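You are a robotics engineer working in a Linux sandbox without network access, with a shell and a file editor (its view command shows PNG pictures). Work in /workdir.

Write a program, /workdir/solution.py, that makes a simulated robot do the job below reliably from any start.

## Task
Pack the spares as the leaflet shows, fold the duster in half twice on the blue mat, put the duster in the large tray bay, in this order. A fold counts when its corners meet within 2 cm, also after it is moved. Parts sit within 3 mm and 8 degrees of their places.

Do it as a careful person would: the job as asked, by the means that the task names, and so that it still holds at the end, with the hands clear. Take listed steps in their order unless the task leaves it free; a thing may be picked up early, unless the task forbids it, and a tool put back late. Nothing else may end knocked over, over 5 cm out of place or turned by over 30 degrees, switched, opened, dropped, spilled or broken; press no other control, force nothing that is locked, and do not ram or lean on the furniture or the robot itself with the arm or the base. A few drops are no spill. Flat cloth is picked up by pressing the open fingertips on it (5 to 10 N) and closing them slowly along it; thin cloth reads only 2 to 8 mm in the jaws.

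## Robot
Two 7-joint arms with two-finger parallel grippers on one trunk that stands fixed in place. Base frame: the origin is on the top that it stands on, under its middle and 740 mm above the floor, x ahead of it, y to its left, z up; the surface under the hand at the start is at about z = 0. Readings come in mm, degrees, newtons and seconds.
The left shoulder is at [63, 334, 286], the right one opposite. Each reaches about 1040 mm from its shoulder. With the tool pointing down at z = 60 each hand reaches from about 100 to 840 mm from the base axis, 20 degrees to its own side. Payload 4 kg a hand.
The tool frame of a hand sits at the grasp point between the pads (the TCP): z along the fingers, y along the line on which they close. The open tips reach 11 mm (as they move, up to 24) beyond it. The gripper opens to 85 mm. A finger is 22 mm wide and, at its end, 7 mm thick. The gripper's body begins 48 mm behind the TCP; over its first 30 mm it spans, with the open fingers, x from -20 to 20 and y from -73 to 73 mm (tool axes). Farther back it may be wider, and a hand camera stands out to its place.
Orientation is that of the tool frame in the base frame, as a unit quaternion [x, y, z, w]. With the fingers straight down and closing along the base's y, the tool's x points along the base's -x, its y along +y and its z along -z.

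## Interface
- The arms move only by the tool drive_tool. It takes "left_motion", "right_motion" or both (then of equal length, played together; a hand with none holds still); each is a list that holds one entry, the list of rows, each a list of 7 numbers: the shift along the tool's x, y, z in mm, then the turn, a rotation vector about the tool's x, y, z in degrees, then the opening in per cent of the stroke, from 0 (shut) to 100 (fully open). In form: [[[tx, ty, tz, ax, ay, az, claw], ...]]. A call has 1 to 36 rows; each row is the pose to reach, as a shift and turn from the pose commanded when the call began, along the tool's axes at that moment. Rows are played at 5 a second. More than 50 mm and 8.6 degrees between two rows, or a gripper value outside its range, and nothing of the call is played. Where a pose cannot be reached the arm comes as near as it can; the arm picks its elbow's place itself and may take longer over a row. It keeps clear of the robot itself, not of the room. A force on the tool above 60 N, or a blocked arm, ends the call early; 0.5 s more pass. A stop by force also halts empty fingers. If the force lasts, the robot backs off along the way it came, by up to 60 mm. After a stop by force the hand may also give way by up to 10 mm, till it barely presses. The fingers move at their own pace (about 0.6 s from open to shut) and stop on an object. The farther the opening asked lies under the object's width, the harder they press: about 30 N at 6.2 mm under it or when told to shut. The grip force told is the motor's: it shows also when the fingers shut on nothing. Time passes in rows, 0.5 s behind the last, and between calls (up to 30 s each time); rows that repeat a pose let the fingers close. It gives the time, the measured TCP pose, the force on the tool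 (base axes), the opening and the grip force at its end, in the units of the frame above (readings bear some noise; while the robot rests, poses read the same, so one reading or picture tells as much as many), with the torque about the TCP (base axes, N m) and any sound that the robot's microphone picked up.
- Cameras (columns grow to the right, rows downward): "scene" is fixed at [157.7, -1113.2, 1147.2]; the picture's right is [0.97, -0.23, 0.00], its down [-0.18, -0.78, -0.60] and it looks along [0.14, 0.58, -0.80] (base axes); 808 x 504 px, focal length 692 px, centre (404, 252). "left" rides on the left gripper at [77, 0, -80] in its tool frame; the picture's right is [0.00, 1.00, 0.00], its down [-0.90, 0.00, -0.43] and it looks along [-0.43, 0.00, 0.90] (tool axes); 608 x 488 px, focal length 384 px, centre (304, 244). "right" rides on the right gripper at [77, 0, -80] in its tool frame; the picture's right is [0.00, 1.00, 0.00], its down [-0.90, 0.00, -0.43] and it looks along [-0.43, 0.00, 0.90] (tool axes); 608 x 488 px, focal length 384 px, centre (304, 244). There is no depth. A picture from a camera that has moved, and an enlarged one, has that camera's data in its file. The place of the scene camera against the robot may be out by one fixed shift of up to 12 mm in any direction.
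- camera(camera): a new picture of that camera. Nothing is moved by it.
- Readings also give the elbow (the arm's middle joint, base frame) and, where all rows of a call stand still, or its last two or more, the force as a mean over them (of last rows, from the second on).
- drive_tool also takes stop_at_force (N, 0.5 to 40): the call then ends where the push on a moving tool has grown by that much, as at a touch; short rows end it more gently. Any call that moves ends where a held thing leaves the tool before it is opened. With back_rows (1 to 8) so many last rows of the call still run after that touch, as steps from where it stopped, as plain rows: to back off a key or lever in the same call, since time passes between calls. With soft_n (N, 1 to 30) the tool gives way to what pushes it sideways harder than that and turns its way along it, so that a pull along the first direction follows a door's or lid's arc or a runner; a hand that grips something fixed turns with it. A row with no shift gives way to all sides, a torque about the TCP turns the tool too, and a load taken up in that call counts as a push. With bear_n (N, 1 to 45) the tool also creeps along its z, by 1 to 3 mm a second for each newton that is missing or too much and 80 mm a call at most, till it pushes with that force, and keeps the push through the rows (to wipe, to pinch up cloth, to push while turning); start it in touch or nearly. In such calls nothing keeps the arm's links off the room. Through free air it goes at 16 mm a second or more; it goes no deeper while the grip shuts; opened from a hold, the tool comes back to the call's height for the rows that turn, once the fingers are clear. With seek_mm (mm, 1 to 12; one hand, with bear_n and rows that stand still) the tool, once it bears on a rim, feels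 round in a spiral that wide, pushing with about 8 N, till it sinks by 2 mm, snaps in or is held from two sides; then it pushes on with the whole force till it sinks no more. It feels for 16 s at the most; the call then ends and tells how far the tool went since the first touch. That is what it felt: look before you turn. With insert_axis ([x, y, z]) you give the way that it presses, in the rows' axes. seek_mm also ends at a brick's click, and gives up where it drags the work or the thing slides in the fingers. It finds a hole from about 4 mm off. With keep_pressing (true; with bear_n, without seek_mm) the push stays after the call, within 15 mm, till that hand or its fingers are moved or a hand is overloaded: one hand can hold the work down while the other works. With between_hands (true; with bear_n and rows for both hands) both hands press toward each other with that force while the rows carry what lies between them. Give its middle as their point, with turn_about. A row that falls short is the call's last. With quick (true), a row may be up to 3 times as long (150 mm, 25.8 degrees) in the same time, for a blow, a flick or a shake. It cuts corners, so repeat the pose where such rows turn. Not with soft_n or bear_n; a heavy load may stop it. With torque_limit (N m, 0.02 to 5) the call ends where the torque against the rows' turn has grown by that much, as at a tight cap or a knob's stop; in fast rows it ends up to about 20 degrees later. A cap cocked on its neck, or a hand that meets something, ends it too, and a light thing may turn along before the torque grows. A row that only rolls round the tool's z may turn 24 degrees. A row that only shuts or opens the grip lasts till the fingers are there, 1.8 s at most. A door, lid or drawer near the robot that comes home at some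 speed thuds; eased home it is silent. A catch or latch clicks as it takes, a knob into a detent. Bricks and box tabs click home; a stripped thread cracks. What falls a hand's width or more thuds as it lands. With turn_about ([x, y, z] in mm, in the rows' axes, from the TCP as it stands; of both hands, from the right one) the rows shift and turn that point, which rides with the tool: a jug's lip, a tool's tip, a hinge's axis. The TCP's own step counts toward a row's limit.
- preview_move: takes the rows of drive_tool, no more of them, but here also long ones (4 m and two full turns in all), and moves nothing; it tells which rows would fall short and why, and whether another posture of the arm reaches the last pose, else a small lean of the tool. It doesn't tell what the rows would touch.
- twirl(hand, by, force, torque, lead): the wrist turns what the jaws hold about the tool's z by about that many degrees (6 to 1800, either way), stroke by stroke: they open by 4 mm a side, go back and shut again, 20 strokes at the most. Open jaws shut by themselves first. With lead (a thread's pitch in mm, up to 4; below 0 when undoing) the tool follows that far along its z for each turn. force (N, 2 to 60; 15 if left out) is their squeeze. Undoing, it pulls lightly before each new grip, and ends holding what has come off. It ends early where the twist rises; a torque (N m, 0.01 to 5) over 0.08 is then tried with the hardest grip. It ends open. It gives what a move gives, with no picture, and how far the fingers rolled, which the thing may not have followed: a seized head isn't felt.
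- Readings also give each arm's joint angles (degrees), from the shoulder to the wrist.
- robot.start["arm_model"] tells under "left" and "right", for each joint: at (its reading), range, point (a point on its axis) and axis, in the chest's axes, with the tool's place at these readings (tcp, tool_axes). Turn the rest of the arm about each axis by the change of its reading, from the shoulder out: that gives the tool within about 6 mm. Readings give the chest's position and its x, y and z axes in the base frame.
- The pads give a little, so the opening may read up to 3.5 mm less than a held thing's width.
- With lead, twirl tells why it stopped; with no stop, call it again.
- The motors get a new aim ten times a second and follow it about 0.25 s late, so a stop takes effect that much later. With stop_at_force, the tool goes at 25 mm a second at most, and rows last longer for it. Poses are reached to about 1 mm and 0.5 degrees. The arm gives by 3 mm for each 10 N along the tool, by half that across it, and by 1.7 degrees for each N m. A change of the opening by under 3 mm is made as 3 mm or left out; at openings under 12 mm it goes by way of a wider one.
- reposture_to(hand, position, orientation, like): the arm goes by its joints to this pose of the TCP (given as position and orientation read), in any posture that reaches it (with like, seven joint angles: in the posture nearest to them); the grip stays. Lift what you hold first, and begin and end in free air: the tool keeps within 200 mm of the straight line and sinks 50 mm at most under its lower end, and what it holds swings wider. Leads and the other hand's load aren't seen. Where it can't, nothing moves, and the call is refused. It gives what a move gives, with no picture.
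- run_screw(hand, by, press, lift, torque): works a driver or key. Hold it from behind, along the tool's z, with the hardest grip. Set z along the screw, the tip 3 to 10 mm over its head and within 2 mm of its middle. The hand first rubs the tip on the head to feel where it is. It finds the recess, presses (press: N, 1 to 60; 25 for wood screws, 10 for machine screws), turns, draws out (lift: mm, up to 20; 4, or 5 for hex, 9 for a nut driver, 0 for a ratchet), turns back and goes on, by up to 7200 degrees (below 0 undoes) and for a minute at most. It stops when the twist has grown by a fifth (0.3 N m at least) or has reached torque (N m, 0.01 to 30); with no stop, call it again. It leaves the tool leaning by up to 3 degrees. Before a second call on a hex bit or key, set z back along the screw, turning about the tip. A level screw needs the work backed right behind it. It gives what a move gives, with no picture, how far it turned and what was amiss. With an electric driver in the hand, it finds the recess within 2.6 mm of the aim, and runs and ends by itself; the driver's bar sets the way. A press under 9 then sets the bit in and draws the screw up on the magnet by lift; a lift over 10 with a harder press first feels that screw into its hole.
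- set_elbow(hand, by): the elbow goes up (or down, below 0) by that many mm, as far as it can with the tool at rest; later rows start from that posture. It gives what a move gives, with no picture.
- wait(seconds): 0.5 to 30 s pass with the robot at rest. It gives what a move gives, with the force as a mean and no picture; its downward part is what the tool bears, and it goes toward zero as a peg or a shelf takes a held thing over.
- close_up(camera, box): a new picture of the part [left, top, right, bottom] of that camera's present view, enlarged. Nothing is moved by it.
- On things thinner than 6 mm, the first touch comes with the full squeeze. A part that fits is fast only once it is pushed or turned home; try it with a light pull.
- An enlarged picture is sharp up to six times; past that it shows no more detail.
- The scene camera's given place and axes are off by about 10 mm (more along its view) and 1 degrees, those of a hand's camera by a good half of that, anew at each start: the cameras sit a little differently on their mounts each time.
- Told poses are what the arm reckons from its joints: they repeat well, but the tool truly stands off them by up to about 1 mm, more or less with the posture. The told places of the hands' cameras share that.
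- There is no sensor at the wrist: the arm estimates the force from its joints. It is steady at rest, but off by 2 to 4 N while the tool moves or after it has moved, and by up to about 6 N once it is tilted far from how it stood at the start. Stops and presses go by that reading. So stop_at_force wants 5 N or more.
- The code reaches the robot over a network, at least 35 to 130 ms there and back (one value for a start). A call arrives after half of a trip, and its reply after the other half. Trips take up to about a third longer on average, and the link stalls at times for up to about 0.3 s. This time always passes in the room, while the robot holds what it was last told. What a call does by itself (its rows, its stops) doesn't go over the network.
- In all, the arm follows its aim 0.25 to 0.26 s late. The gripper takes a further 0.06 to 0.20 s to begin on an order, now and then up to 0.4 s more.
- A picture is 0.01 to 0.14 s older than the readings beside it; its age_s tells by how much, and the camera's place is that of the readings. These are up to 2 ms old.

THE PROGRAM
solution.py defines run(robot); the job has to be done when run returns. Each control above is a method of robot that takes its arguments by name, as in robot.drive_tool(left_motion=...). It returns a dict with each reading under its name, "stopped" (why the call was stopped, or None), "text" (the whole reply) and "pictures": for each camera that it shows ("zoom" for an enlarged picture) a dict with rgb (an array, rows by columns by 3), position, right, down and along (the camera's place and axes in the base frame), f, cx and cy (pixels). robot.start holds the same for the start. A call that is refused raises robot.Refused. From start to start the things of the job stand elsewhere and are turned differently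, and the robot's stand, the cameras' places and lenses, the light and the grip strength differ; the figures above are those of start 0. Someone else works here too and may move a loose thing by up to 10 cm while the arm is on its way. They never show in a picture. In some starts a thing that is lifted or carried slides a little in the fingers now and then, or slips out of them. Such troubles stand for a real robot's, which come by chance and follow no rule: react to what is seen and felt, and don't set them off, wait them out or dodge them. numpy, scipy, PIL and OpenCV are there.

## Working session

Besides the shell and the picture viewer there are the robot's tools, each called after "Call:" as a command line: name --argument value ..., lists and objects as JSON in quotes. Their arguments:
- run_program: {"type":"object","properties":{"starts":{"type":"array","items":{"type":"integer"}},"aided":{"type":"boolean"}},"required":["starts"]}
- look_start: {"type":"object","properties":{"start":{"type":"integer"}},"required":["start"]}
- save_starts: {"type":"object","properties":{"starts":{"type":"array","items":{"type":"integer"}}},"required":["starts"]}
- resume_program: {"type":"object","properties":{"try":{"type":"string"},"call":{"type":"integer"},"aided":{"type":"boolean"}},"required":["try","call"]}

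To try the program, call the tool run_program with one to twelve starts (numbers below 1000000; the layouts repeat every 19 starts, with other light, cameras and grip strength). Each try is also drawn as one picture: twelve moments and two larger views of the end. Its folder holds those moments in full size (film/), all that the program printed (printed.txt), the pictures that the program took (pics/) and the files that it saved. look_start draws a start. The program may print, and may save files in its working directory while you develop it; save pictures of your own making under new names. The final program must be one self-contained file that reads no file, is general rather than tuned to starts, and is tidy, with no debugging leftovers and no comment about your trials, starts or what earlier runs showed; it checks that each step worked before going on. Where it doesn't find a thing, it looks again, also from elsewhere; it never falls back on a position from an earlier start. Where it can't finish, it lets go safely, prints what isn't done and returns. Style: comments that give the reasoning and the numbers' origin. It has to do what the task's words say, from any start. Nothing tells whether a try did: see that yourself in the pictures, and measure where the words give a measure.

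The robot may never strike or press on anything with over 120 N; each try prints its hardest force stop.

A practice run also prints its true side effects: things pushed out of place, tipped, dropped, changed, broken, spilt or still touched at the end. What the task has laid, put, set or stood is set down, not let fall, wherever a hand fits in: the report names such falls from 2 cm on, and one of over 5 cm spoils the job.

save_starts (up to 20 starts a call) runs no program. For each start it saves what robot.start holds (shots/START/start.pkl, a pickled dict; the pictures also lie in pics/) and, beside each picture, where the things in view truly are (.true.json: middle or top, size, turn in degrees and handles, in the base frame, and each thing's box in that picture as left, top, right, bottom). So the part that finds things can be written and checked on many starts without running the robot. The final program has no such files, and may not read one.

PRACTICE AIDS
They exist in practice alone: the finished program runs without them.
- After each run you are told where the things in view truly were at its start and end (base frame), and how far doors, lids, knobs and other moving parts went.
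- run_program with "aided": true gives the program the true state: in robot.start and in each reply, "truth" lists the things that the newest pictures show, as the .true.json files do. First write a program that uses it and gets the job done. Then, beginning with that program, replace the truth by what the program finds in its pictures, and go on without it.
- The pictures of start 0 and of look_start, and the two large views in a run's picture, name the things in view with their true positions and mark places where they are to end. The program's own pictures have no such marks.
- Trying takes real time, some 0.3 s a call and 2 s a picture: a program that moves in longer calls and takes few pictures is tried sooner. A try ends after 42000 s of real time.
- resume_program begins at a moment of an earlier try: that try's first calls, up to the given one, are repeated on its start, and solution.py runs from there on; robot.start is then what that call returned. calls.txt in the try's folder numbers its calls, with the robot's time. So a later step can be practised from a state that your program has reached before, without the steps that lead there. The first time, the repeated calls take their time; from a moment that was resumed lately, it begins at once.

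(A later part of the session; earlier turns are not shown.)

Call:
run_program --starts '[13]' --aided true

```text
start 13: the program ran to its end; ended at 1 s after 8 calls; force stops 0; side effects: none; picture: runs/002_start13/film.png
truly, at the start (base frame, mm): spares tray middle [354.0, -403.0, 12.0], turned -45.0 degrees; red wire nozzle middle [559.0, -437.0, 23.0], turned -19.0 degrees; yellow wire nozzle middle [373.0, -596.0, 23.0], turned -33.0 degrees; green wire nozzle middle [507.0, -633.0, 23.0], turned -28.0 degrees; spare sensor middle [578.0, -351.0, 23.0], turned -45.0 degrees; oil dropper middle [514.0, -552.0, 37.0], turned -20.0 degrees; grease pot middle [398.0, -645.0, 16.0], turned -48.0 degrees; test wire spool middle [493.0, -475.0, 17.0], turned -36.0 degrees; fuse pack middle [449.0, -601.0, 16.0], turned -58.0 degrees; duster middle [148.0, -157.0, 23.0], its own corners [[51.0, -182.0, 16.0], [137.0, -205.0, 5.0], [158.0, -205.0, 18.0], [185.0, -83.0, 4.0]], 24% lying open; blue mat top [124.0, -166.0, 3.0], turned -45.0 degrees; large tray bay top [309.0, -448.0, 4.0], turned -45.0 degrees; leaflet middle [603.0, -146.0, 133.0], turned -39.0 degrees
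truly, at the end (base frame, mm): spares tray middle [354.0, -403.0, 12.0], turned -45.0 degrees; red wire nozzle middle [559.0, -437.0, 23.0], turned -19.0 degrees; yellow wire nozzle middle [373.0, -596.0, 23.0], turned -33.0 degrees; green wire nozzle middle [507.0, -633.0, 23.0], turned -28.0 degrees; spare sensor middle [578.0, -351.0, 23.0], turned -45.0 degrees; oil dropper middle [514.0, -552.0, 37.0], turned -20.0 degrees; grease pot middle [398.0, -645.0, 16.0], turned -48.0 degrees; test wire spool middle [493.0, -475.0, 17.0], turned -36.0 degrees; fuse pack middle [449.0, -601.0, 16.0], turned -58.0 degrees; duster middle [148.0, -157.0, 23.0], its own corners [[51.0, -182.0, 16.0], [137.0, -205.0, 5.0], [158.0, -205.0, 18.0], [185.0, -83.0, 4.0]], 24% lying open; blue mat top [124.0, -166.0, 3.0], turned -45.0 degrees; large tray bay top [309.0, -448.0, 4.0], turned -45.0 degrees; leaflet middle [603.0, -146.0, 133.0], turned -39.0 degrees
/workdir/runs/002_start13 ['.link', 'solution.py', 'printed.txt', 'pics'] 3.13.15 (main, Aug  5 2026, 12:25:43) [GCC 15.3.0]
True
['Refused', '_answer', '_n', 'start']
[{'name': 'spares tray', 'centre': [354.0, -403.0, 12.0], 'size': [226.0, 330.0, 24.0], 'yaw': -45.0, 'tilt': 0, 'foot_top_z': [0.0, 24.0]}, {'name': 'red wire nozzle', 'centre': [559.0, -437.0, 23.0], 'size': [18.0, 18.0, 46.0], 'yaw': -19.0, 'tilt': 0, 'foot_top_z': [0.0, 46.0]}, {'name': 'yellow wire nozzle', 'centre': [373.0, -596.0, 23.0], 'size': [18.0, 18.0, 46.0], 'yaw': -33.0, 'tilt': 0, 'foot_top_z': [0.0, 46.0]}, {'name': 'green wire nozzle', 'centre': [507.0, -633.0, 23.0], 'size': [18.0, 18.0, 46.0], 'yaw': -28.0, 'tilt': 0, 'foot_top_z': [0.0, 46.0]}, {'name': 'spare sensor', 'centre': [578.0, -351.0, 23.0], 'size': [22.0, 22.0, 46.0], 'yaw':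 -45.0, 'tilt': 0, 'foot_top_z': [0.0, 46.0]}, {'name': 'oil dropper', 'centre': [514.0, -552.0, 37.0], 'size': [30.0, 30.0, 74.0], 'yaw': -20.0, 'tilt': 0, 'foot_top_z': [0.0, 74.0]}, {'name': 'grease pot', 'centre': [398.0, -645.0, 16.0], 'size': [36.0, 36.0, 32.0], 'yaw': -48.0, 'tilt': 0, 'foot_top_z': [0.0, 32.0]}, {'name': 'test wire spool', 'centre': [493.0, -475.0, 17.0], 'size': [33.0, 33.0, 34.0], 'yaw': -36.0, 'tilt': 0, 'foot_top_z': [0.0, 34.0]}, {'name': 'fuse pack', 'centre': [449.0, -601.0, 16.0], 'size': [36.0, 22.0, 32.0], 'yaw': -58.0, 'tilt': 0, 'foot_top_z': [0.0, 32.0]}, {'name': 'duster', 'centre': [148.0, -157.0, 23.0], 'corners': [[221.0, -217.0, 4.0], [239.0, -100.0, 19.0], [70.0, -131.0, 31.0], [51.0, -182.0, 16.0]], 'top_z': 65.0, 'own_corners': [[51.0, -182.0, 16.0], [137.0, -205.0, 5.0], [158.0, -205.0, 18.0], [185.0, -83.0, 4.0]], 'lies_open': 0.24}, {'name': 'blue mat', 'top': [124.0, -166.0, 3.0], 'size': [380.0, 380.0], 'yaw': -45.0}, {'name': 'large tray bay', 'top': [309.0, -448.0, 4.0], 'size': [218.0, 196.0], 'yaw': -45.0}, {'name': 'leaflet', 'centre': [603.0, -146.0, 133.0], 'size': [420.0, 193.0, 265.0], 'yaw': -39.0, 'tilt': 0, 'foot_top_z': [0.0, 265.0]}]
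1.74 times; it has an f, cx and cy of its own dict_keys(['zoom'])
{'position': array([  531.3, -1078.1,   612.4]), 'right': array([0.9575, 0.2886, 0.    ]), 'down': array([ 0.1718, -0.5699, -0.8035]), 'along': array([-0.2319,  0.7694, -0.5953]), 'f': 2055.7, 'cx': 148.8, 'cy': -245.7, 'age_s': 0.102, 'rgb': (504, 808, 3)}
```

```bash
cd /workdir; ls runs/002_start13 runs/002_start13/pics; cat runs/002_start13/calls.txt; python3 -c "
from PIL import Image
import glob
fs=sorted(glob.glob('runs/002_start13/pics/*zoom*.png'))
print(fs)
ims=[Image.open(f) for f in fs]
print([i.size for i in ims])
im=Image.new('RGB',(1616,1008))
for j,i in enumerate(ims[1:5]): im.paste(i,((j%2)*808,(j//2)*504))
im.save('tmp/a.png')
im=Image.new('RGB',(1616,1008))
for j,i in enumerate([ims[0]]+ims[5:]): im.paste(i,((j%2)*808,(j//2)*504))
im.save('tmp/b.png')
"
```

```text
runs/002_start13:
calls.txt
film
film.png
pics
printed.txt
solution.py

runs/002_start13/pics:
000_left.json
000_left.png
000_right.json
000_right.png
000_scene.json
000_scene.png
001_zoom.json
001_zoom.png
002_zoom.json
002_zoom.png
003_zoom.json
003_zoom.png
004_zoom.json
004_zoom.png
005_zoom.json
005_zoom.png
006_zoom.json
006_zoom.png
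007_zoom.json
007_zoom.png
008_zoom.json
008_zoom.png
1 0.1 s close_up
2 0.2 s close_up
3 0.4 s close_up
4 0.5 s close_up
5 0.7 s close_up
6 0.8 s close_up
7 1.0 s close_up
8 1.2 s close_up
['runs/002_start13/pics/001_zoom.png', 'runs/002_start13/pics/002_zoom.png', 'runs/002_start13/pics/003_zoom.png', 'runs/002_start13/pics/004_zoom.png', 'runs/002_start13/pics/005_zoom.png', 'runs/002_start13/pics/006_zoom.png', 'runs/002_start13/pics/007_zoom.png', 'runs/002_start13/pics/008_zoom.png']
[(808, 504), (808, 504), (808, 504), (808, 504), (808, 504), (808, 504), (808, 504), (808, 504)]
```

View /workdir/tmp/a.png

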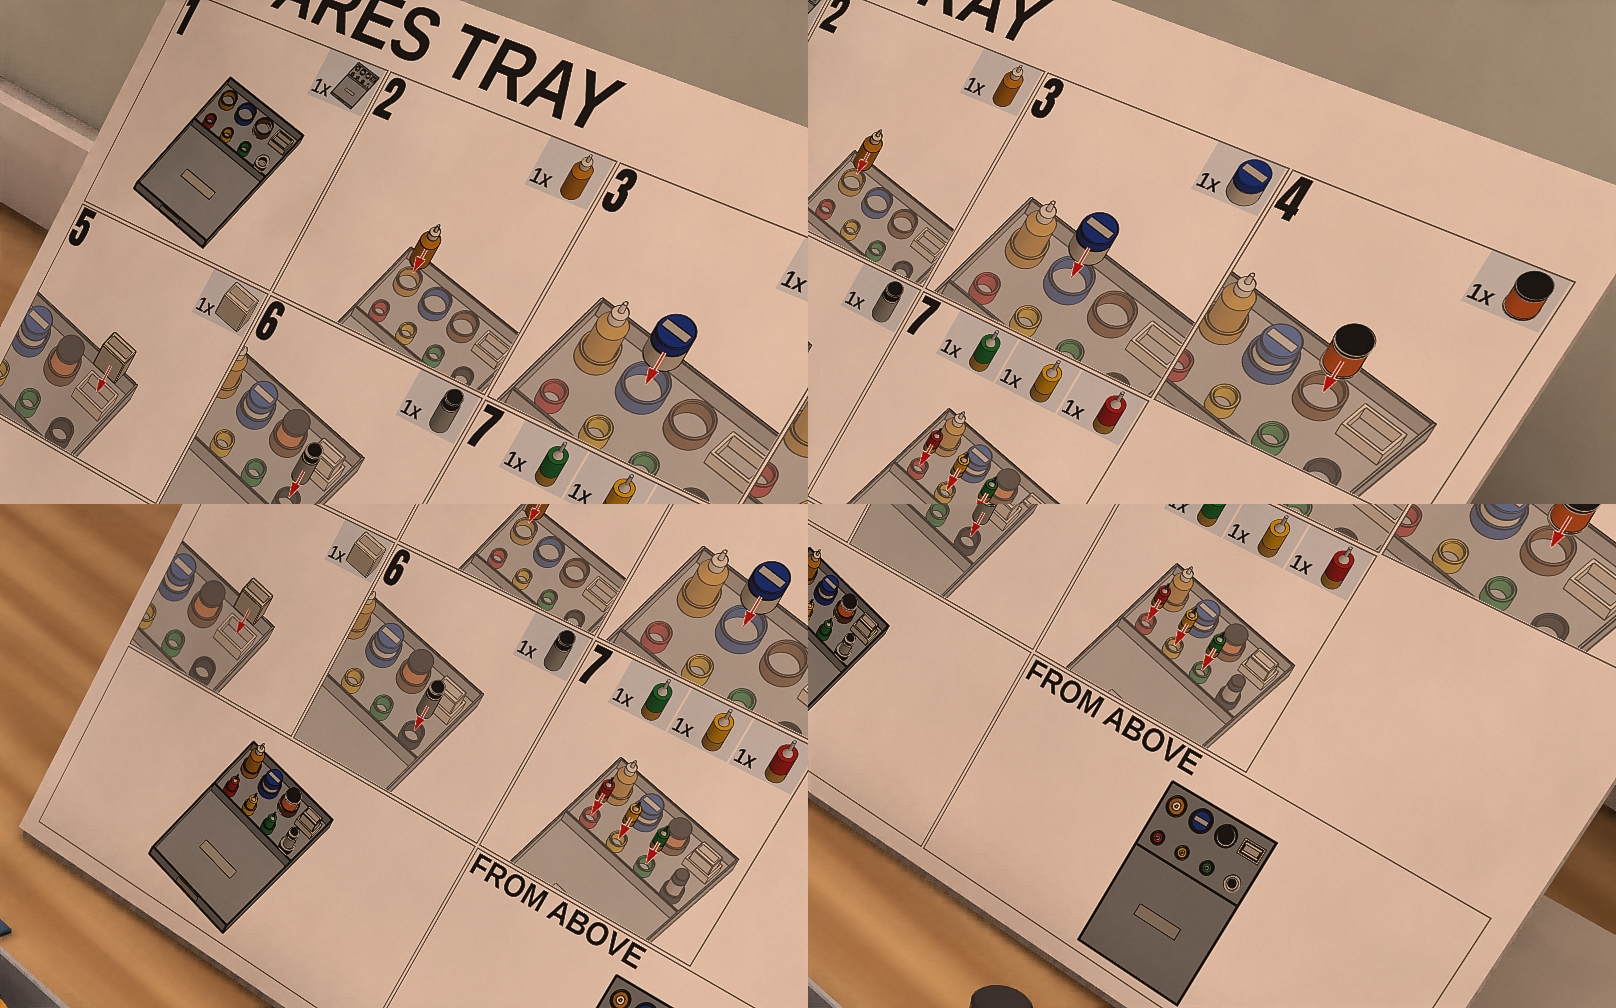

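View /workdir/tmp/b.png

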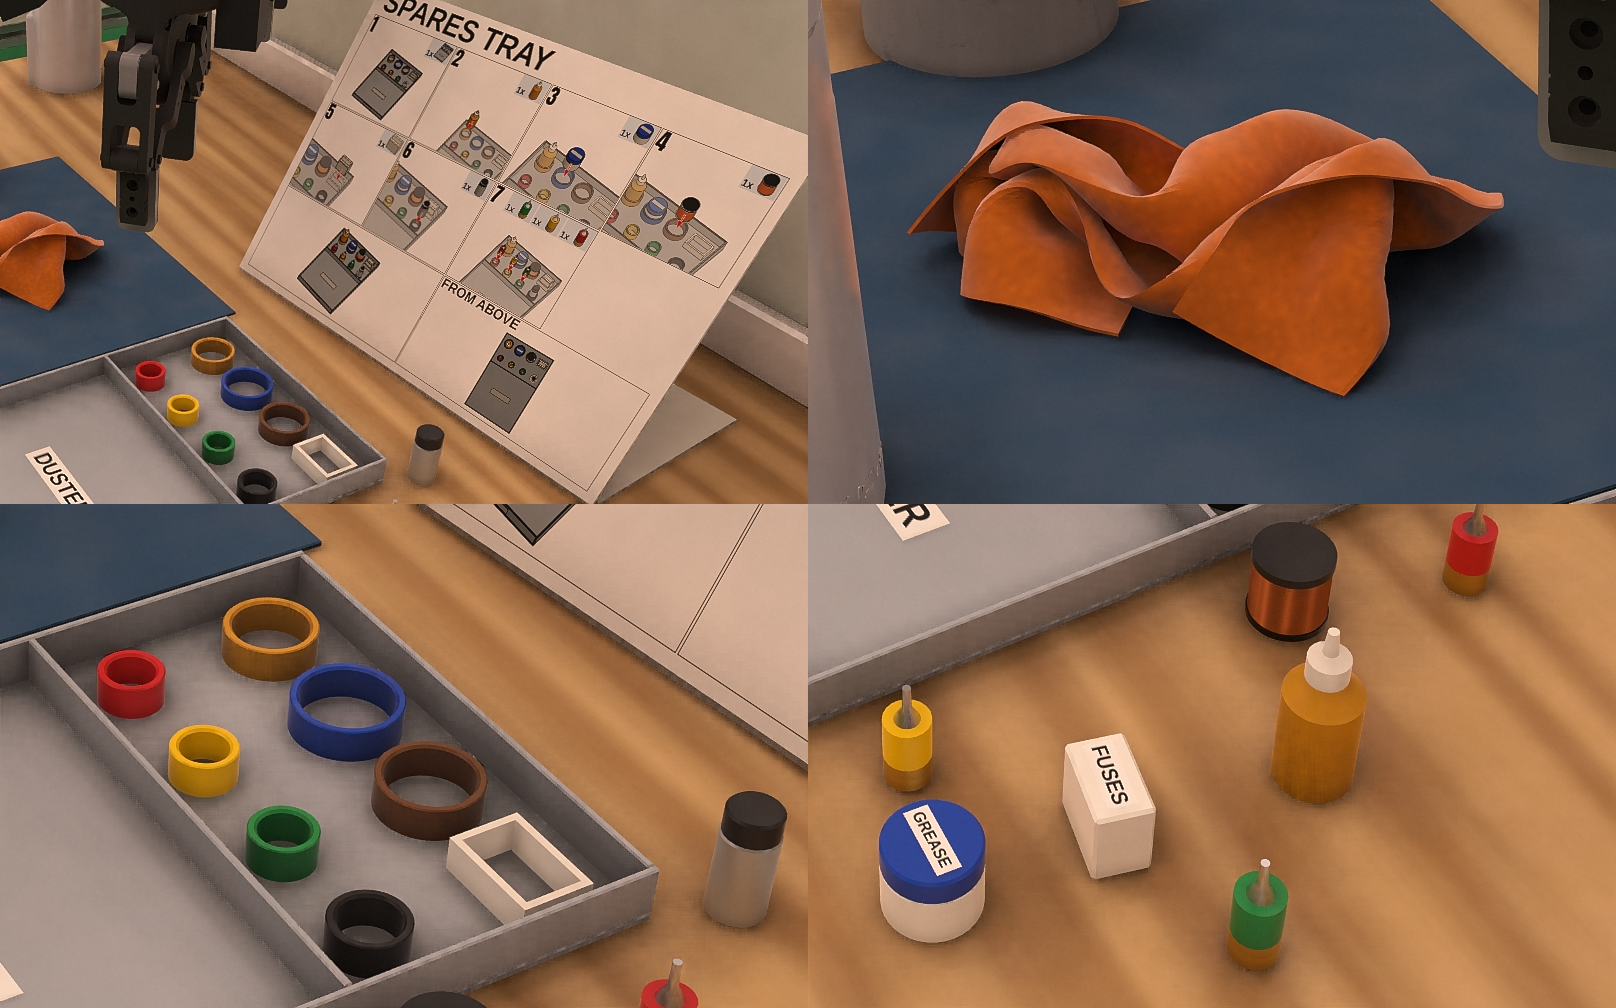

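```bash
cd /workdir
mkdir -p dev; cat > dev/base.py <<'EOF'
import numpy as np, time, pickle
from scipy.spatial.transform import Rotation as Rot, Slerp
HANDS=('left','right')
def down(yaw,lean=0.0,lean_dir=0.0):
    """tool pointing down; yaw 0 => closing along base y, camera on the -x side"""
    R=Rot.from_euler('z',yaw,degrees=True)*Rot.from_quat([0,1,0,0])
    if lean:
        a=np.radians(lean_dir)  # direction the fingertips point toward
        R=Rot.from_rotvec(np.radians(lean)*np.array([np.sin(a),-np.cos(a),0]))*R
    return R
class Rig:
    def __init__(s,robot):
        s.r=robot; s.last=robot.start
        s.cmd={h:s.meas(h) for h in HANDS}
        s.claw={h:min(100,max(0,robot.start[h+'_gripper_width']/85*100)) for h in HANDS}
    def meas(s,h):
        return np.array(s.last[h+'_position'],float),Rot.from_quat(s.last[h+'_orientation'])
    def rel(s,h,p,R,claw):
        p0,R0=s.cmd[h]
        return [*map(float,R0.inv().apply(p-p0)),*map(float,(R0.inv()*R).as_rotvec(degrees=True)),float(claw)]
    def preview(s,h,poses):
        return s.r.preview_move(**{h+'_motion':[[s.rel(h,np.array(p,float),R,s.claw[h]) for p,R in poses]]})
EOF
cat > solution.py <<'EOF'
import sys; sys.path.insert(0,'/workdir/dev')
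from base import *
def run(robot):
    g=Rig(robot)
    t=time.time()
    r=g.preview('right',[((250,-150,250),down(0)),((250,-150,20),down(0)),((150,-200,20),down(0)),((100,-230,20),down(0))])
    print(time.time()-t, r)
    r=g.preview('left',[((250,-100,250),down(0)),((250,-100,20),down(0)),((100,-100,20),down(0)),((0,-150,20),down(0))])
    print(time.time()-t, r)
    r=robot.drive_tool(right_motion=[[[0,0,-20,0,0,0,100],[0,0,-40,0,0,0,50]]])
    print(time.time()-t, {k:v for k,v in r.items() if k not in('pictures','truth')}, r['pictures'].keys())
    r=robot.camera(camera='right')
    print(time.time()-t, {k:v for k,v in r.items() if k not in('pictures','truth')}, r['pictures'].keys())
    r=robot.wait(seconds=1)
    print(time.time()-t, {k:v for k,v in r.items() if k not in('pictures','truth')}, r['pictures'].keys())
    r=robot.wait(seconds=10)
    print(time.time()-t, r.keys())
    r=robot.drive_tool(right_motion=[[[0,0,i,0,0,0,50] for i in range(36)]])
    print(time.time()-t, r.keys())
EOF
```

```text
(no output)
```

Call:
run_program --starts '[13]' --aided true

```text
start 13: the program ran to its end; ended at 22 s after 7 calls; force stops 0; side effects: none; picture: runs/003_start13/film.png
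truly, at the start (base frame, mm): spares tray middle [354.0, -403.0, 12.0], turned -45.0 degrees; red wire nozzle middle [559.0, -437.0, 23.0], turned -19.0 degrees; yellow wire nozzle middle [373.0, -596.0, 23.0], turned -33.0 degrees; green wire nozzle middle [507.0, -633.0, 23.0], turned -28.0 degrees; spare sensor middle [578.0, -351.0, 23.0], turned -45.0 degrees; oil dropper middle [514.0, -552.0, 37.0], turned -20.0 degrees; grease pot middle [398.0, -645.0, 16.0], turned -48.0 degrees; test wire spool middle [493.0, -475.0, 17.0], turned -36.0 degrees; fuse pack middle [449.0, -601.0, 16.0], turned -58.0 degrees; duster middle [148.0, -157.0, 23.0], its own corners [[51.0, -182.0, 16.0], [137.0, -205.0, 5.0], [158.0, -205.0, 18.0], [185.0, -83.0, 4.0]], 24% lying open; blue mat top [124.0, -166.0, 3.0], turned -45.0 degrees; large tray bay top [309.0, -448.0, 4.0], turned -45.0 degrees; leaflet middle [603.0, -146.0, 133.0], turned -39.0 degrees
truly, at the end (base frame, mm): spares tray middle [354.0, -403.0, 12.0], turned -45.0 degrees; red wire nozzle middle [559.0, -437.0, 23.0], turned -19.0 degrees; yellow wire nozzle middle [373.0, -596.0, 23.0], turned -33.0 degrees; green wire nozzle middle [507.0, -633.0, 23.0], turned -28.0 degrees; spare sensor middle [578.0, -351.0, 23.0], turned -45.0 degrees; oil dropper middle [514.0, -552.0, 37.0], turned -20.0 degrees; grease pot middle [398.0, -645.0, 16.0], turned -48.0 degrees; test wire spool middle [493.0, -475.0, 17.0], turned -36.0 degrees; fuse pack middle [449.0, -601.0, 16.0], turned -58.0 degrees; duster middle [148.0, -157.0, 23.0], its own corners [[51.0, -182.0, 16.0], [137.0, -205.0, 5.0], [158.0, -205.0, 18.0], [185.0, -83.0, 4.0]], 24% lying open; blue mat top [124.0, -166.0, 3.0], turned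 -45.0 degrees; large tray bay top [309.0, -448.0, 4.0], turned -45.0 degrees; leaflet middle [603.0, -146.0, 133.0], turned -39.0 degrees
.0, 0.0]\nleft_contact_force: [0.2, -0.5, 0.3]\nleft_mean force: [0.17, -0.48, 0.35]\nleft_moment: [0.06, 0.02, 0.03]\nleft_gripper_width: 85.2\nleft_grip_force: 0.2\nleft_joint angles: [50.2, 25.0, 3.7, 86.6, -1.7, 68.4, 133.8]\nleft_elbow: [178.2, 195.9, 667.1]\nright_position: [389.6, -488.9, 342.1]\nright_orientation: [0.0, 1.0, -0.001, 0.001]\nright_contact_force: [1.6, 0.1, 0.0]\nright_mean force: [1.67, 0.04, -0.01]\nright_moment: [0.12, 0.25, -0.04]\nright_gripper_width: 42.4\nright_grip_force: 0.1\nright_joint angles: [12.8, 8.4, 45.6, 93.1, -6.1, 80.9, -146.4]\nright_elbow: [126.1, -322.1, 701.0]\nchest position: [-0.0, 0.1, 285.9]\nchest axes: [[1.0, 0.0, 0.0], [0.0, 1.0, 0.0], [0.0, 0.0, 1.0]]', 'time_s': 3.6, 'left_position': [375.7, -19.5, 241.6], 'left_orientation': [0.001, 1.0, 0.0, 0.0], 'left_contact_force': [0.2, -0.5, 0.3], 'left_mean force': [0.17, -0.48, 0.35], 'left_moment': [0.06, 0.02, 0.03], 'left_gripper_width': 85.2, 'left_grip_force': 0.2, 'left_joint angles': [50.2, 25.0, 3.7, 86.6, -1.7, 68.4, 133.8], 'left_elbow': [178.2, 195.9, 667.1], 'right_position': [389.6, -488.9, 342.1], 'right_orientation': [0.0, 1.0, -0.001, 0.001], 'right_contact_force': [1.6, 0.1, 0.0], 'right_mean force': [1.67, 0.04, -0.01], 'right_moment': [0.12, 0.25, -0.04], 'right_gripper_width': 42.4, 'right_grip_force': 0.1, 'right_joint angles': [12.8, 8.4, 45.6, 93.1, -6.1, 80.9, -146.4], 'right_elbow': [126.1, -322.1, 701.0], 'chest position': [-0.0, 0.1, 285.9], 'chest axes': [[1.0, 0.0, 0.0], [0.0, 1.0, 0.0], [0.0, 0.0, 1.0]]} dict_keys([])
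8.77477502822876 dict_keys(['stopped', 'text', 'time_s', 'left_position', 'left_orientation', 'left_contact_force', 'left_mean force', 'left_moment', 'left_gripper_width', 'left_grip_force', 'left_joint angles', 'left_elbow', 'right_position', 'right_orientation', 'right_contact_force', 'right_mean force', 'right_moment', 'right_gripper_width', 'right_grip_force', 'right_joint angles', 'right_elbow', 'chest position', 'chest axes', 'truth', 'pictures'])
13.2620530128479 dict_keys(['stopped', 'text', 'time_s', 'left_position', 'left_orientation', 'left_contact_force', 'left_moment', 'left_gripper_width', 'left_grip_force', 'left_joint angles', 'left_elbow', 'right_position', 'right_orientation', 'right_contact_force', 'right_moment', 'right_gripper_width', 'right_grip_force', 'right_joint angles', 'right_elbow', "right joints allow a turn about the tool's z of", 'chest position', 'chest axes', 'truth', 'pictures'])
```

```bash
cd /workdir; cut -c1-1500 runs/003_start13/printed.txt | head -4; cut -c1-10 runs/003_start13/printed.txt; ls runs/003_start13/pics; grep -o "right joints allow[^\\]*" runs/003_start13/printed.txt | head
```

```text
0.3630647659301758 {'stopped': None, 'text': 'right hand would fall short: row 3, 4 (row 3: joint 4 at its end (1 is at the shoulder); short by 80.0 mm and 0.0 degrees; no clear posture reaches the last pose from here; it does with the tool turned by [-30.0, 0.0, 0.0] degrees about the base axes)', 'right hand would fall short': 'row 3, 4 (row 3: joint 4 at its end (1 is at the shoulder); short by 80.0 mm and 0.0 degrees; no clear posture reaches the last pose from here; it does with the tool turned by [-30.0, 0.0, 0.0] degrees about the base axes)', 'truth': [{'name': 'spares tray', 'centre': [354.0, -403.0, 12.0], 'size': [226.0, 330.0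, 24.0], 'yaw': -45.0, 'tilt': 0, 'foot_top_z': [0.0, 24.0]}, {'name': 'red wire nozzle', 'centre': [559.0, -437.0, 23.0], 'size': [18.0, 18.0, 46.0], 'yaw': -19.0, 'tilt': 0, 'foot_top_z': [0.0, 46.0]}, {'name': 'yellow wire nozzle', 'centre': [373.0, -596.0, 23.0], 'size': [18.0, 18.0, 46.0], 'yaw': -33.0, 'tilt': 0, 'foot_top_z': [0.0, 46.0]}, {'name': 'green wire nozzle', 'centre': [507.0, -633.0, 23.0], 'size': [18.0, 18.0, 46.0], 'yaw': -28.0, 'tilt': 0, 'foot_top_z': [0.0, 46.0]}, {'name': 'spare sensor', 'centre': [578.0, -351.0, 23.0], 'size': [22.0, 22.0, 46.0], 'yaw': -45.0, 'tilt': 0, 'foot_top_z': [0.0, 46.0]}, {'name': 'oil dropper', 'centre': [514.0, -552.0, 37.0], 'size': [30.0, 30.0, 74.0], 'yaw': -20.0, 'tilt': 0, 'foot_top_z': [0.0, 74.0]}, {'name': 'grease pot', 'centre': [398.0, -645.0, 16.0], 'size': [36.0, 36.0, 32.0], '
0.49908900260925293 {'stopped': None, 'text': 'every row is in reach', 'every row is in reach': '', 'truth': [{'name': 'spares tray', 'centre': [354.0, -403.0, 12.0], 'size': [226.0, 330.0, 24.0], 'yaw': -45.0, 'tilt': 0, 'foot_top_z': [0.0, 24.0]}, {'name': 'red wire nozzle', 'centre': [559.0, -437.0, 23.0], 'size': [18.0, 18.0, 46.0], 'yaw': -19.0, 'tilt': 0, 'foot_top_z': [0.0, 46.0]}, {'name': 'yellow wire nozzle', 'centre': [373.0, -596.0, 23.0], 'size': [18.0, 18.0, 46.0], 'yaw': -33.0, 'tilt': 0, 'foot_top_z': [0.0, 46.0]}, {'name': 'green wire nozzle', 'centre': [507.0, -633.0, 23.0], 'size': [18.0, 18.0, 46.0], 'yaw': -28.0, 'tilt': 0, 'foot_top_z': [0.0, 46.0]}, {'name': 'spare sensor', 'centre': [578.0, -351.0, 23.0], 'size': [22.0, 22.0, 46.0], 'yaw': -45.0, 'tilt': 0, 'foot_top_z': [0.0, 46.0]}, {'name': 'oil dropper', 'centre': [514.0, -552.0, 37.0], 'size': [30.0, 30.0, 74.0], 'yaw': -20.0, 'tilt': 0, 'foot_top_z': [0.0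, 74.0]}, {'name': 'grease pot', 'centre': [398.0, -645.0, 16.0], 'size': [36.0, 36.0, 32.0], 'yaw': -48.0, 'tilt': 0, 'foot_top_z': [0.0, 32.0]}, {'name': 'test wire spool', 'centre': [493.0, -475.0, 17.0], 'size': [33.0, 33.0, 34.0], 'yaw': -36.0, 'tilt': 0, 'foot_top_z': [0.0, 34.0]}, {'name': 'fuse pack', 'centre': [449.0, -601.0, 16.0], 'size': [36.0, 22.0, 32.0], 'yaw': -58.0, 'tilt': 0, 'foot_top_z': [0.0, 32.0]}, {'name': 'duster', 'centre': [148.0, -157.0, 23.0], 'corners': [[221.0, -217.0, 4.0], [239.0, -100.0, 19.0], [70.0, -131.0, 31.
1.4064130783081055 {'stopped': None, 'text': "time_s: 1.8\nleft_position: [375.7, -19.5, 241.6]\nleft_orientation: [0.001, 1.0, 0.0, 0.0]\nleft_contact_force: [0.3, -0.7, 0.2]\nleft_moment: [0.09, 0.04, 0.03]\nleft_gripper_width: 85.2\nleft_grip_force: 0.1\nleft_joint angles: [50.2, 25.0, 3.7, 86.6, -1.7, 68.4, 133.8]\nleft_elbow: [178.2, 195.9, 667.1]\nright_position: [389.6, -488.9, 342.1]\nright_orientation: [0.0, 1.0, -0.001, 0.001]\nright_contact_force: [1.6, 0.1, 0.0]\nright_moment: [0.13, 0.26, -0.03]\nright_gripper_width: 42.4\nright_grip_force: 0.0\nright_joint angles: [12.8, 8.4, 45.6, 93.1, -6.1, 80.9, -146.4]\nright_elbow: [126.1, -322.1, 701.0]\nright joints allow a turn about the tool's z of: [30.0, -330.0]\nchest position: [-0.0, 0.1, 285.9]\nchest axes: [[1.0, 0.0, 0.0], [0.0, 1.0, 0.0], [0.0, 0.0, 1.0]]", 'time_s': 1.8, 'left_position': [375.7, -19.5, 241.6], 'left_orientation': [0.001, 1.0, 0.0, 0.0], 'left_contact_force': [0.3, -0.7, 0.2], 'left_moment': [0.09, 0.04, 0.03], 'left_gripper_width': 85.2, 'left_grip_force': 0.1, 'left_joint angles': [50.2, 25.0, 3.7, 86.6, -1.7, 68.4, 133.8], 'left_elbow': [178.2, 195.9, 667.1], 'right_position': [389.6, -488.9, 342.1], 'right_orientation': [0.0, 1.0, -0.001, 0.001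], 'right_contact_force': [1.6, 0.1, 0.0], 'right_moment': [0.13, 0.26, -0.03], 'right_gripper_width': 42.4, 'right_grip_force': 0.0, 'right_joint angles': [12.8, 8.4, 45.6, 93.1, -6.1, 80.9, -146.4], 'right_elbow': [126.1, -322.1, 701.0], "right join
1.9441967010498047 {'stopped': None, 'text': 'taken', 'taken': ''} dict_keys(['right'])
0.36306476
0.49908900
1.40641307
1.94419670
2.87401652
8.77477502
13.2620530
000_left.json
000_left.png
000_right.json
000_right.png
000_scene.json
000_scene.png
004_right.json
004_right.png
right joints allow a turn about the tool's z of: [30.0, -330.0]
right joints allow a turn about the tool's z of": [30.0, -330.0], 'chest position': [-0.0, 0.1, 285.9], 'chest axes': [[1.0, 0.0, 0.0], [0.0, 1.0, 0.0], [0.0, 0.0, 1.0]]} dict_keys([])
right joints allow a turn about the tool's z of", 'chest position', 'chest axes', 'truth', 'pictures'])
```

```bash
cd /workdir; cat > dev/base.py <<'EOF'
import numpy as np, time, pickle, json
from scipy.spatial.transform import Rotation as Rot, Slerp
HANDS=('left','right')
np.set_printoptions(precision=1,suppress=True,linewidth=160)
CAM=np.array([77.,0,-80])
def down(yaw,lean=0.0,lean_dir=0.0):
    """tool pointing down; yaw 0 => closing along base y, camera on the -x side"""
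    R=Rot.from_euler('z',yaw,degrees=True)*Rot.from_quat([0,1,0,0])
    if lean:
        a=np.radians(lean_dir)  # direction the fingertips point toward
        R=Rot.from_rotvec(np.radians(lean)*np.array([np.sin(a),-np.cos(a),0]))*R
    return R
def view_pose(target,dist,yaw,tilt=0.0):
    """camera looks at target from dist; tilt 25.5 = tool vertical, 0 = camera straight down"""
    R=down(yaw,25.5-tilt,yaw+180)
    along=R.apply([-0.4305,0,0.9026])
    return np.array(target,float)-dist*along-R.apply(CAM),R
class Rig:
    def __init__(s,robot):
        s.r=robot; s.last=robot.start
        if 'left_position' not in s.last: s.last=robot.wait(seconds=0.5)
        s.cmd={h:s.meas(h) for h in HANDS}
        s.claw={h:(lambda w: 0 if s.last[h+'_grip_force']>8 else min(100,max(0,w/85*100)))(s.last[h+'_gripper_width']) for h in HANDS}
    def meas(s,h):
        return np.array(s.last[h+'_position'],float),Rot.from_quat(s.last[h+'_orientation'])
    def rel(s,h,p,R,claw):
        p0,R0=s.cmd[h]
        return [*map(float,R0.inv().apply(p-p0)),*map(float,(R0.inv()*R).as_rotvec(degrees=True)),float(claw)]
    def preview(s,h,poses):
        return s.r.preview_move(**{h+'_motion':[[s.rel(h,np.array(p,float),R,s.claw[h]) for p,R in poses]]})['text']
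    def play(s,rows,**kw):
        """rows: {hand:[(p,R,claw)]}"""
        n=len(next(iter(rows.values())))
        for i in range(0,n,36):
            a={h+'_motion':[[s.rel(h,*x) for x in v[i:i+36]]] for h,v in rows.items()}
            s.last=s.r.drive_tool(**a,**kw)
            for h,v in rows.items():
                p,R,c=v[i:i+36][-1]; s.cmd[h]=(np.array(p,float),R); s.claw[h]=c
            extra=[k for k in s.last if not k.startswith(('left_','right_','chest','time_s','text','truth','pictures','stopped','left joints allow','right joints allow'))]
            if s.last['stopped'] or extra: print('  STOP',s.last['stopped'],[(k,s.last[k]) for k in extra])
            if s.last['stopped'] or 'bear_n' in kw:
                for h in rows: s.cmd[h]=s.meas(h)
                if s.last['stopped']: return False
            for h in rows:
                e=np.linalg.norm(s.meas(h)[0]-s.cmd[h][0])
                if e>4: print('  OFF',h,round(e,1),s.meas(h)[0],s.cmd[h][0])
        return True
    def go(s,left=None,right=None,step=40,turn=8,hold=0,**kw):
        """each: list of waypoints (p,R[,claw]); None entries keep"""
        W={h:w for h,w in (('left',left),('right',right)) if w is not None}
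        W={h:(w if isinstance(w,list) else [w]) for h,w in W.items()}
        cur={h:(*s.cmd[h],s.claw[h]) for h in W}; rows={h:[] for h in W}
        for k in range(len(next(iter(W.values())))):
            nx={}
            for h in W:
                w=W[h][k]
                nx[h]=(cur[h][0] if w[0] is None else np.array(w[0],float),cur[h][1] if len(w)<2 or w[1] is None else w[1],cur[h][2] if len(w)<3 else w[2])
            n=max(1,*[int(np.ceil(max(np.linalg.norm(nx[h][0]-cur[h][0])/step,np.degrees((cur[h][1].inv()*nx[h][1]).magnitude())/turn))) for h in W])
            for h in W:
                rv=(cur[h][1].inv()*nx[h][1]).as_rotvec()
                for i in range(1,n+1):
                    t=i/n; rows[h].append((cur[h][0]+t*(nx[h][0]-cur[h][0]),cur[h][1]*Rot.from_rotvec(rv*t),nx[h][2]))
            cur=nx
        for h in W: rows[h]+=[rows[h][-1]]*hold
        return s.play(rows,**kw)
    def grip(s,n=1,**c):
        rows={h:[(*s.cmd[h],s.claw[h]+(v-s.claw[h])*i/n) for i in range(1,n+1)] for h,v in c.items()}
        return s.play(rows)
    def st(s,tag=''):
        L=s.last
        print(tag,'t',L['time_s'],*[f"| {h[0]} {np.array(L[h+'_position'])} F{np.array(L[h+'_contact_force'])} w{L[h+'_gripper_width']} g{L[h+'_grip_force']} q{np.round(L[h+'_joint angles']).astype(int).tolist()}" for h in HANDS])
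    def pic(s,c):
        r=s.r.camera(camera=c); s.truth=r.get('truth',[]); return r['pictures'][c]
    def duster(s):
        for t in getattr(s,'truth',[]):
            if t['name']=='duster': return t
EOF
cat > dev/mont.py <<'EOF'
import sys,glob,os
from PIL import Image,ImageDraw
# usage: mont.py out cols scale files...
out,cols,sc=sys.argv[1],int(sys.argv[2]),float(sys.argv[3]); fs=sys.argv[4:]
ims=[Image.open(f).convert('RGB') for f in fs]
w=int(max(i.size[0] for i in ims)*sc);h=int(max(i.size[1] for i in ims)*sc)
M=Image.new('RGB',(w*cols,h*((len(ims)+cols-1)//cols)))
for j,(i,f) in enumerate(zip(ims,fs)):
    i=i.resize((int(i.size[0]*sc),int(i.size[1]*sc)),Image.LANCZOS); ImageDraw.Draw(i).text((3,3),os.path.basename(f)[:-4],fill=(255,255,0))
    M.paste(i,((j%cols)*w,(j//cols)*h))
M.save(out)
EOF
cat > solution.py <<'EOF'
import sys; sys.path.insert(0,'/workdir/dev')
from base import *
def run(robot):
    g=Rig(robot)
    c=(150,-157,10)
    g.go(left=((300,-60,330),None)); g.st()
    for d,yaw,tilt in [(450,45,0),(300,45,0),(300,45,25),(300,135,25),(300,225,25),(500,225,25),(500,160,25)]:
        P=view_pose(c,d,yaw,tilt)
        t=g.preview('left',[P]); print(d,yaw,tilt,P[0],t)
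        if 'every' in t:
            g.go(left=P); g.st(); g.pic('left')
    g.pic('scene')
EOF
```

```text
(no output)
```

Call:
run_program --starts '[13]' --aided true

```text
start 13: the program ran to its end; ended at 20 s after 21 calls; force stops 0; side effects: none; picture: runs/004_start13/film.png
truly, at the start (base frame, mm): spares tray middle [354.0, -403.0, 12.0], turned -45.0 degrees; red wire nozzle middle [559.0, -437.0, 23.0], turned -19.0 degrees; yellow wire nozzle middle [373.0, -596.0, 23.0], turned -33.0 degrees; green wire nozzle middle [507.0, -633.0, 23.0], turned -28.0 degrees; spare sensor middle [578.0, -351.0, 23.0], turned -45.0 degrees; oil dropper middle [514.0, -552.0, 37.0], turned -20.0 degrees; grease pot middle [398.0, -645.0, 16.0], turned -48.0 degrees; test wire spool middle [493.0, -475.0, 17.0], turned -36.0 degrees; fuse pack middle [449.0, -601.0, 16.0], turned -58.0 degrees; duster middle [148.0, -157.0, 23.0], its own corners [[51.0, -182.0, 16.0], [137.0, -205.0, 5.0], [158.0, -205.0, 18.0], [185.0, -83.0, 4.0]], 24% lying open; blue mat top [124.0, -166.0, 3.0], turned -45.0 degrees; large tray bay top [309.0, -448.0, 4.0], turned -45.0 degrees; leaflet middle [603.0, -146.0, 133.0], turned -39.0 degrees
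truly, at the end (base frame, mm): spares tray middle [354.0, -403.0, 12.0], turned -45.0 degrees; red wire nozzle middle [559.0, -437.0, 23.0], turned -19.0 degrees; yellow wire nozzle middle [373.0, -596.0, 23.0], turned -33.0 degrees; green wire nozzle middle [507.0, -633.0, 23.0], turned -28.0 degrees; spare sensor middle [578.0, -351.0, 23.0], turned -45.0 degrees; oil dropper middle [514.0, -552.0, 37.0], turned -20.0 degrees; grease pot middle [398.0, -645.0, 16.0], turned -48.0 degrees; test wire spool middle [493.0, -475.0, 17.0], turned -36.0 degrees; fuse pack middle [449.0, -601.0, 16.0], turned -58.0 degrees; duster middle [148.0, -157.0, 23.0], its own corners [[51.0, -182.0, 16.0], [137.0, -205.0, 5.0], [158.0, -205.0, 18.0], [185.0, -83.0, 4.0]], 24% lying open; blue mat top [124.0, -166.0, 3.0], turned -45.0 degrees; large tray bay top [309.0, -448.0, 4.0], turned -45.0 degrees; leaflet middle [603.0, -146.0, 133.0], turned -39.0 degrees
 t 2.1 | l [300.6 -59.8 330.2] F[ 0.1 -0.3  0. ] w85.2 g0.2 q[59, 20, 1, 77, 0, 82, 122] | r [ 389.5 -489.   302.6] F[0.  0.1 0.1] w85.2 g0.0 q[12, 10, 46, 99, -8, 74, -145]
450 45 0 [ 174.8 -132.2  354.6] every row is in reach
 t 5.1 | l [ 174.6 -132.4  354.2] F[ 0.8 -0.8 -0.5] w85.2 g0.0 q[63, 16, 3, 85, -26, 74, 81] | r [ 389.5 -489.   302.6] F[0.1 0.  0. ] w85.2 g0.1 q[12, 10, 46, 99, -8, 74, -145]
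300 45 0 [ 174.8 -132.2  204.6] every row is in reach
 t 7.6 | l [ 175.1 -132.8  204.3] F[ 0.5 -1.8  1.3] w85.2 g0.1 q[61, 24, 1, 103, -33, 51, 95] | r [ 389.5 -489.   302.6] F[0.  0.1 0. ] w85.2 g0.0 q[12, 10, 46, 99, -8, 74, -145]
300 45 25 [ 114.3 -192.7  201.2] left hand would fall short: row 1 (row 1: the arm would meet the other arm; short by 6.0 mm and 2.0 degrees; no clear posture reaches the last pose from here; it does with the tool turned by [-11.0, -11.0, 0.0] degrees about the base axes)
300 135 25 [ 185.7 -192.7  201.2] every row is in reach
 t 11.1 | l [ 185.7 -193.   201.2] F[-0.3  0.6  0.3] w85.2 g0.0 q[95, 38, 33, 77, -20, 70, -16] | r [ 389.5 -489.   302.6] F[0.  0.1 0.1] w85.2 g0.0 q[12, 10, 46, 99, -8, 74, -145]
300 225 25 [ 185.7 -121.3  201.2] every row is in reach
 t 14.4 | l [ 185.  -122.5  201.9] F[ 0.7 -0.3  0.8] w85.2 g0.1 q[110, 36, 58, 92, -32, 70, -91] | r [ 389.5 -489.   302.5] F[0.  0.1 0. ] w85.2 g0.2 q[12, 10, 46, 99, -8, 74, -145]
500 225 25 [245.5 -61.5 382.5] every row is in reach
 t 17.3 | l [244.9 -62.  382.5] F[-0.6  0.8  0.2] w85.2 g0.2 q[105, 23, 64, 74, -20, 94, -90] | r [ 389.5 -489.   302.6] F[0.  0.1 0. ] w85.2 g0.0 q[12, 10, 46, 99, -8, 74, -145]
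500 160 25 [ 276.9 -203.2  382.5] every row is in reach
 t 20.1 | l [ 277.  -203.7  381.6] F[0.  0.4 0. ] w85.2 g0.0 q[80, 42, 42, 35, -28, 108, -36] | r [ 389.5 -489.   302.6] F[0. 0. 0.] w85.2 g0.2 q[12, 10, 46, 99, -8, 74, -145]
```

```bash
cd /workdir; python3 dev/mont.py tmp/a.png 3 1 $(ls runs/004_start13/pics/*left.png | tail -6)
```

```text
(no output)
```

View /workdir/tmp/a.png

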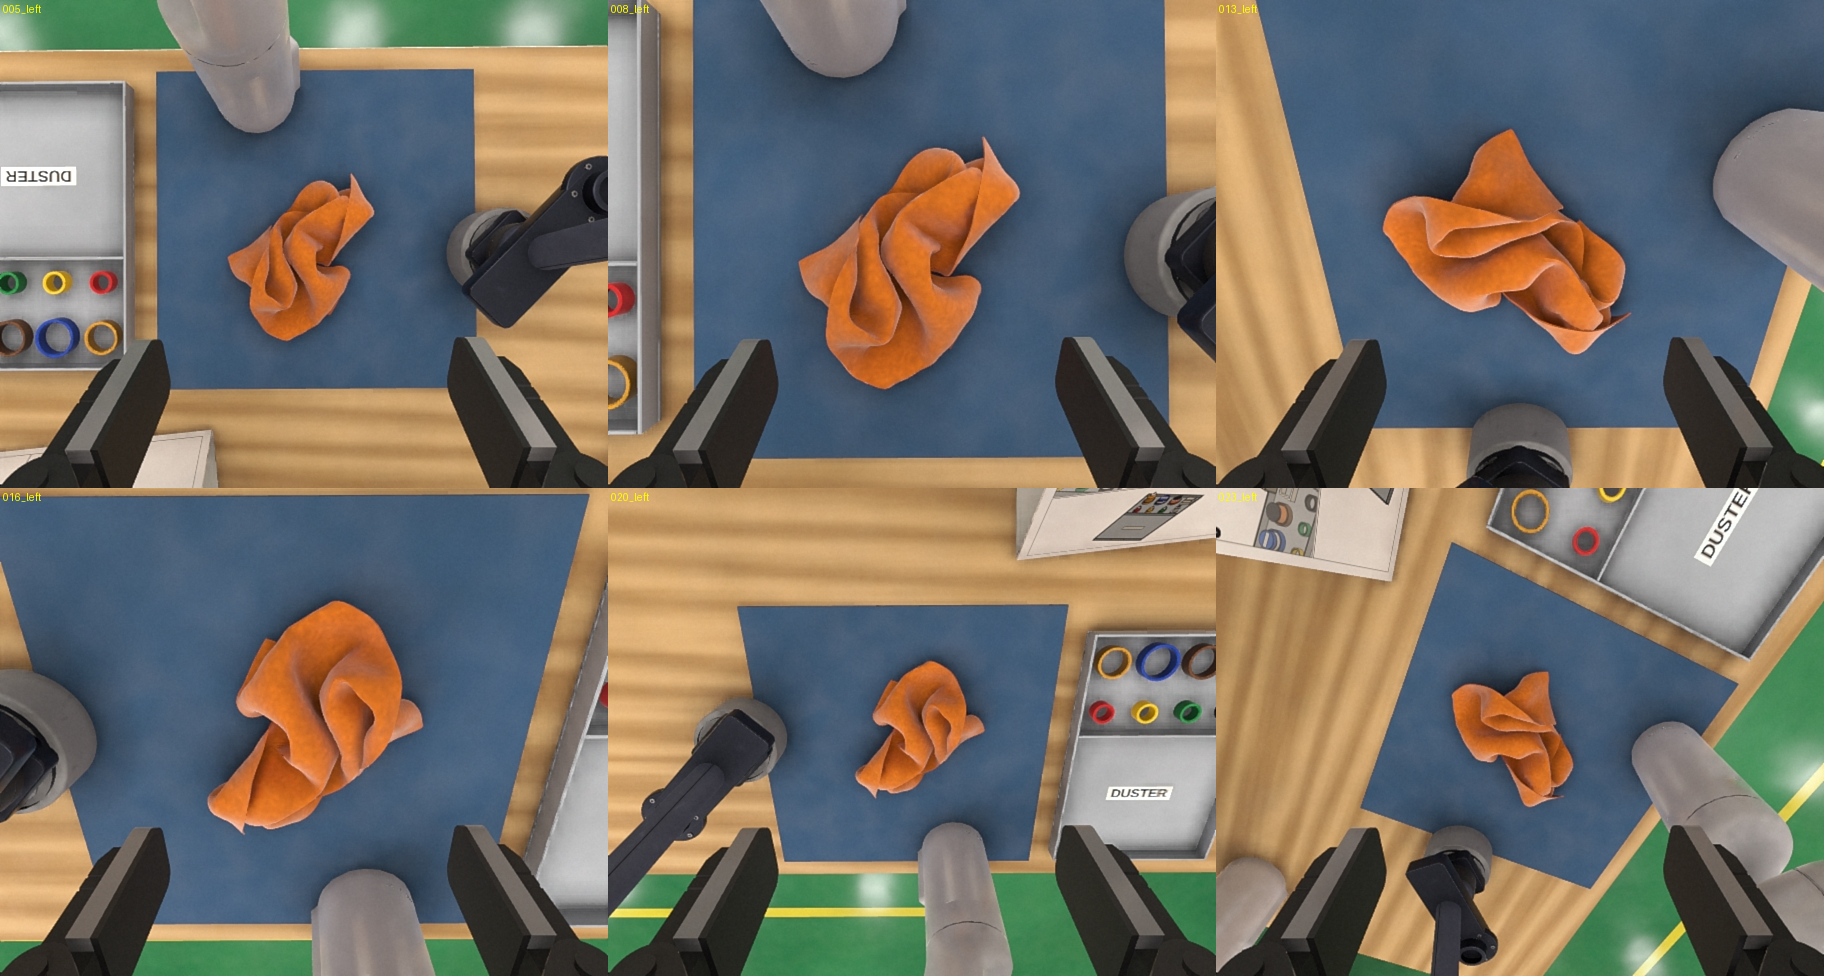

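```bash
cd /workdir; cat > solution.py <<'EOF'
import sys; sys.path.insert(0,'/workdir/dev')
from base import *
def run(robot):
    g=Rig(robot)
    R=down(135)
    g.go(left=[((300,-60,330),None),((222,-118,150),R,60)])
    g.go(left=((222,-118,35),R),step=20); g.st(); g.pic('left')
    g.grip(n=3,left=0); g.st()
    g.go(left=((222,-118,200),R),step=25); g.st(); g.pic('scene'); print(g.duster())
    g.go(left=((250,-118,400),R),step=25,hold=5); g.st(); g.pic('scene'); print(g.duster())
    g.pic('left')
    for y in (180,225):
        g.go(left=((250,-118,400),down(y)),hold=5); g.pic('scene'); print(g.duster())
    g.go(left=[((330,-118,330),down(135)),((240,-118,200),None),((140,-118,100),None),((90,-118,40),None)],step=25,hold=2); g.pic('scene'); print(g.duster())
    g.grip(n=3,left=60)
    g.go(left=[((110,-118,150),None),view_pose((150,-157,0),450,135)]); g.pic('left'); print(g.duster())
EOF
```

```text
(no output)
```

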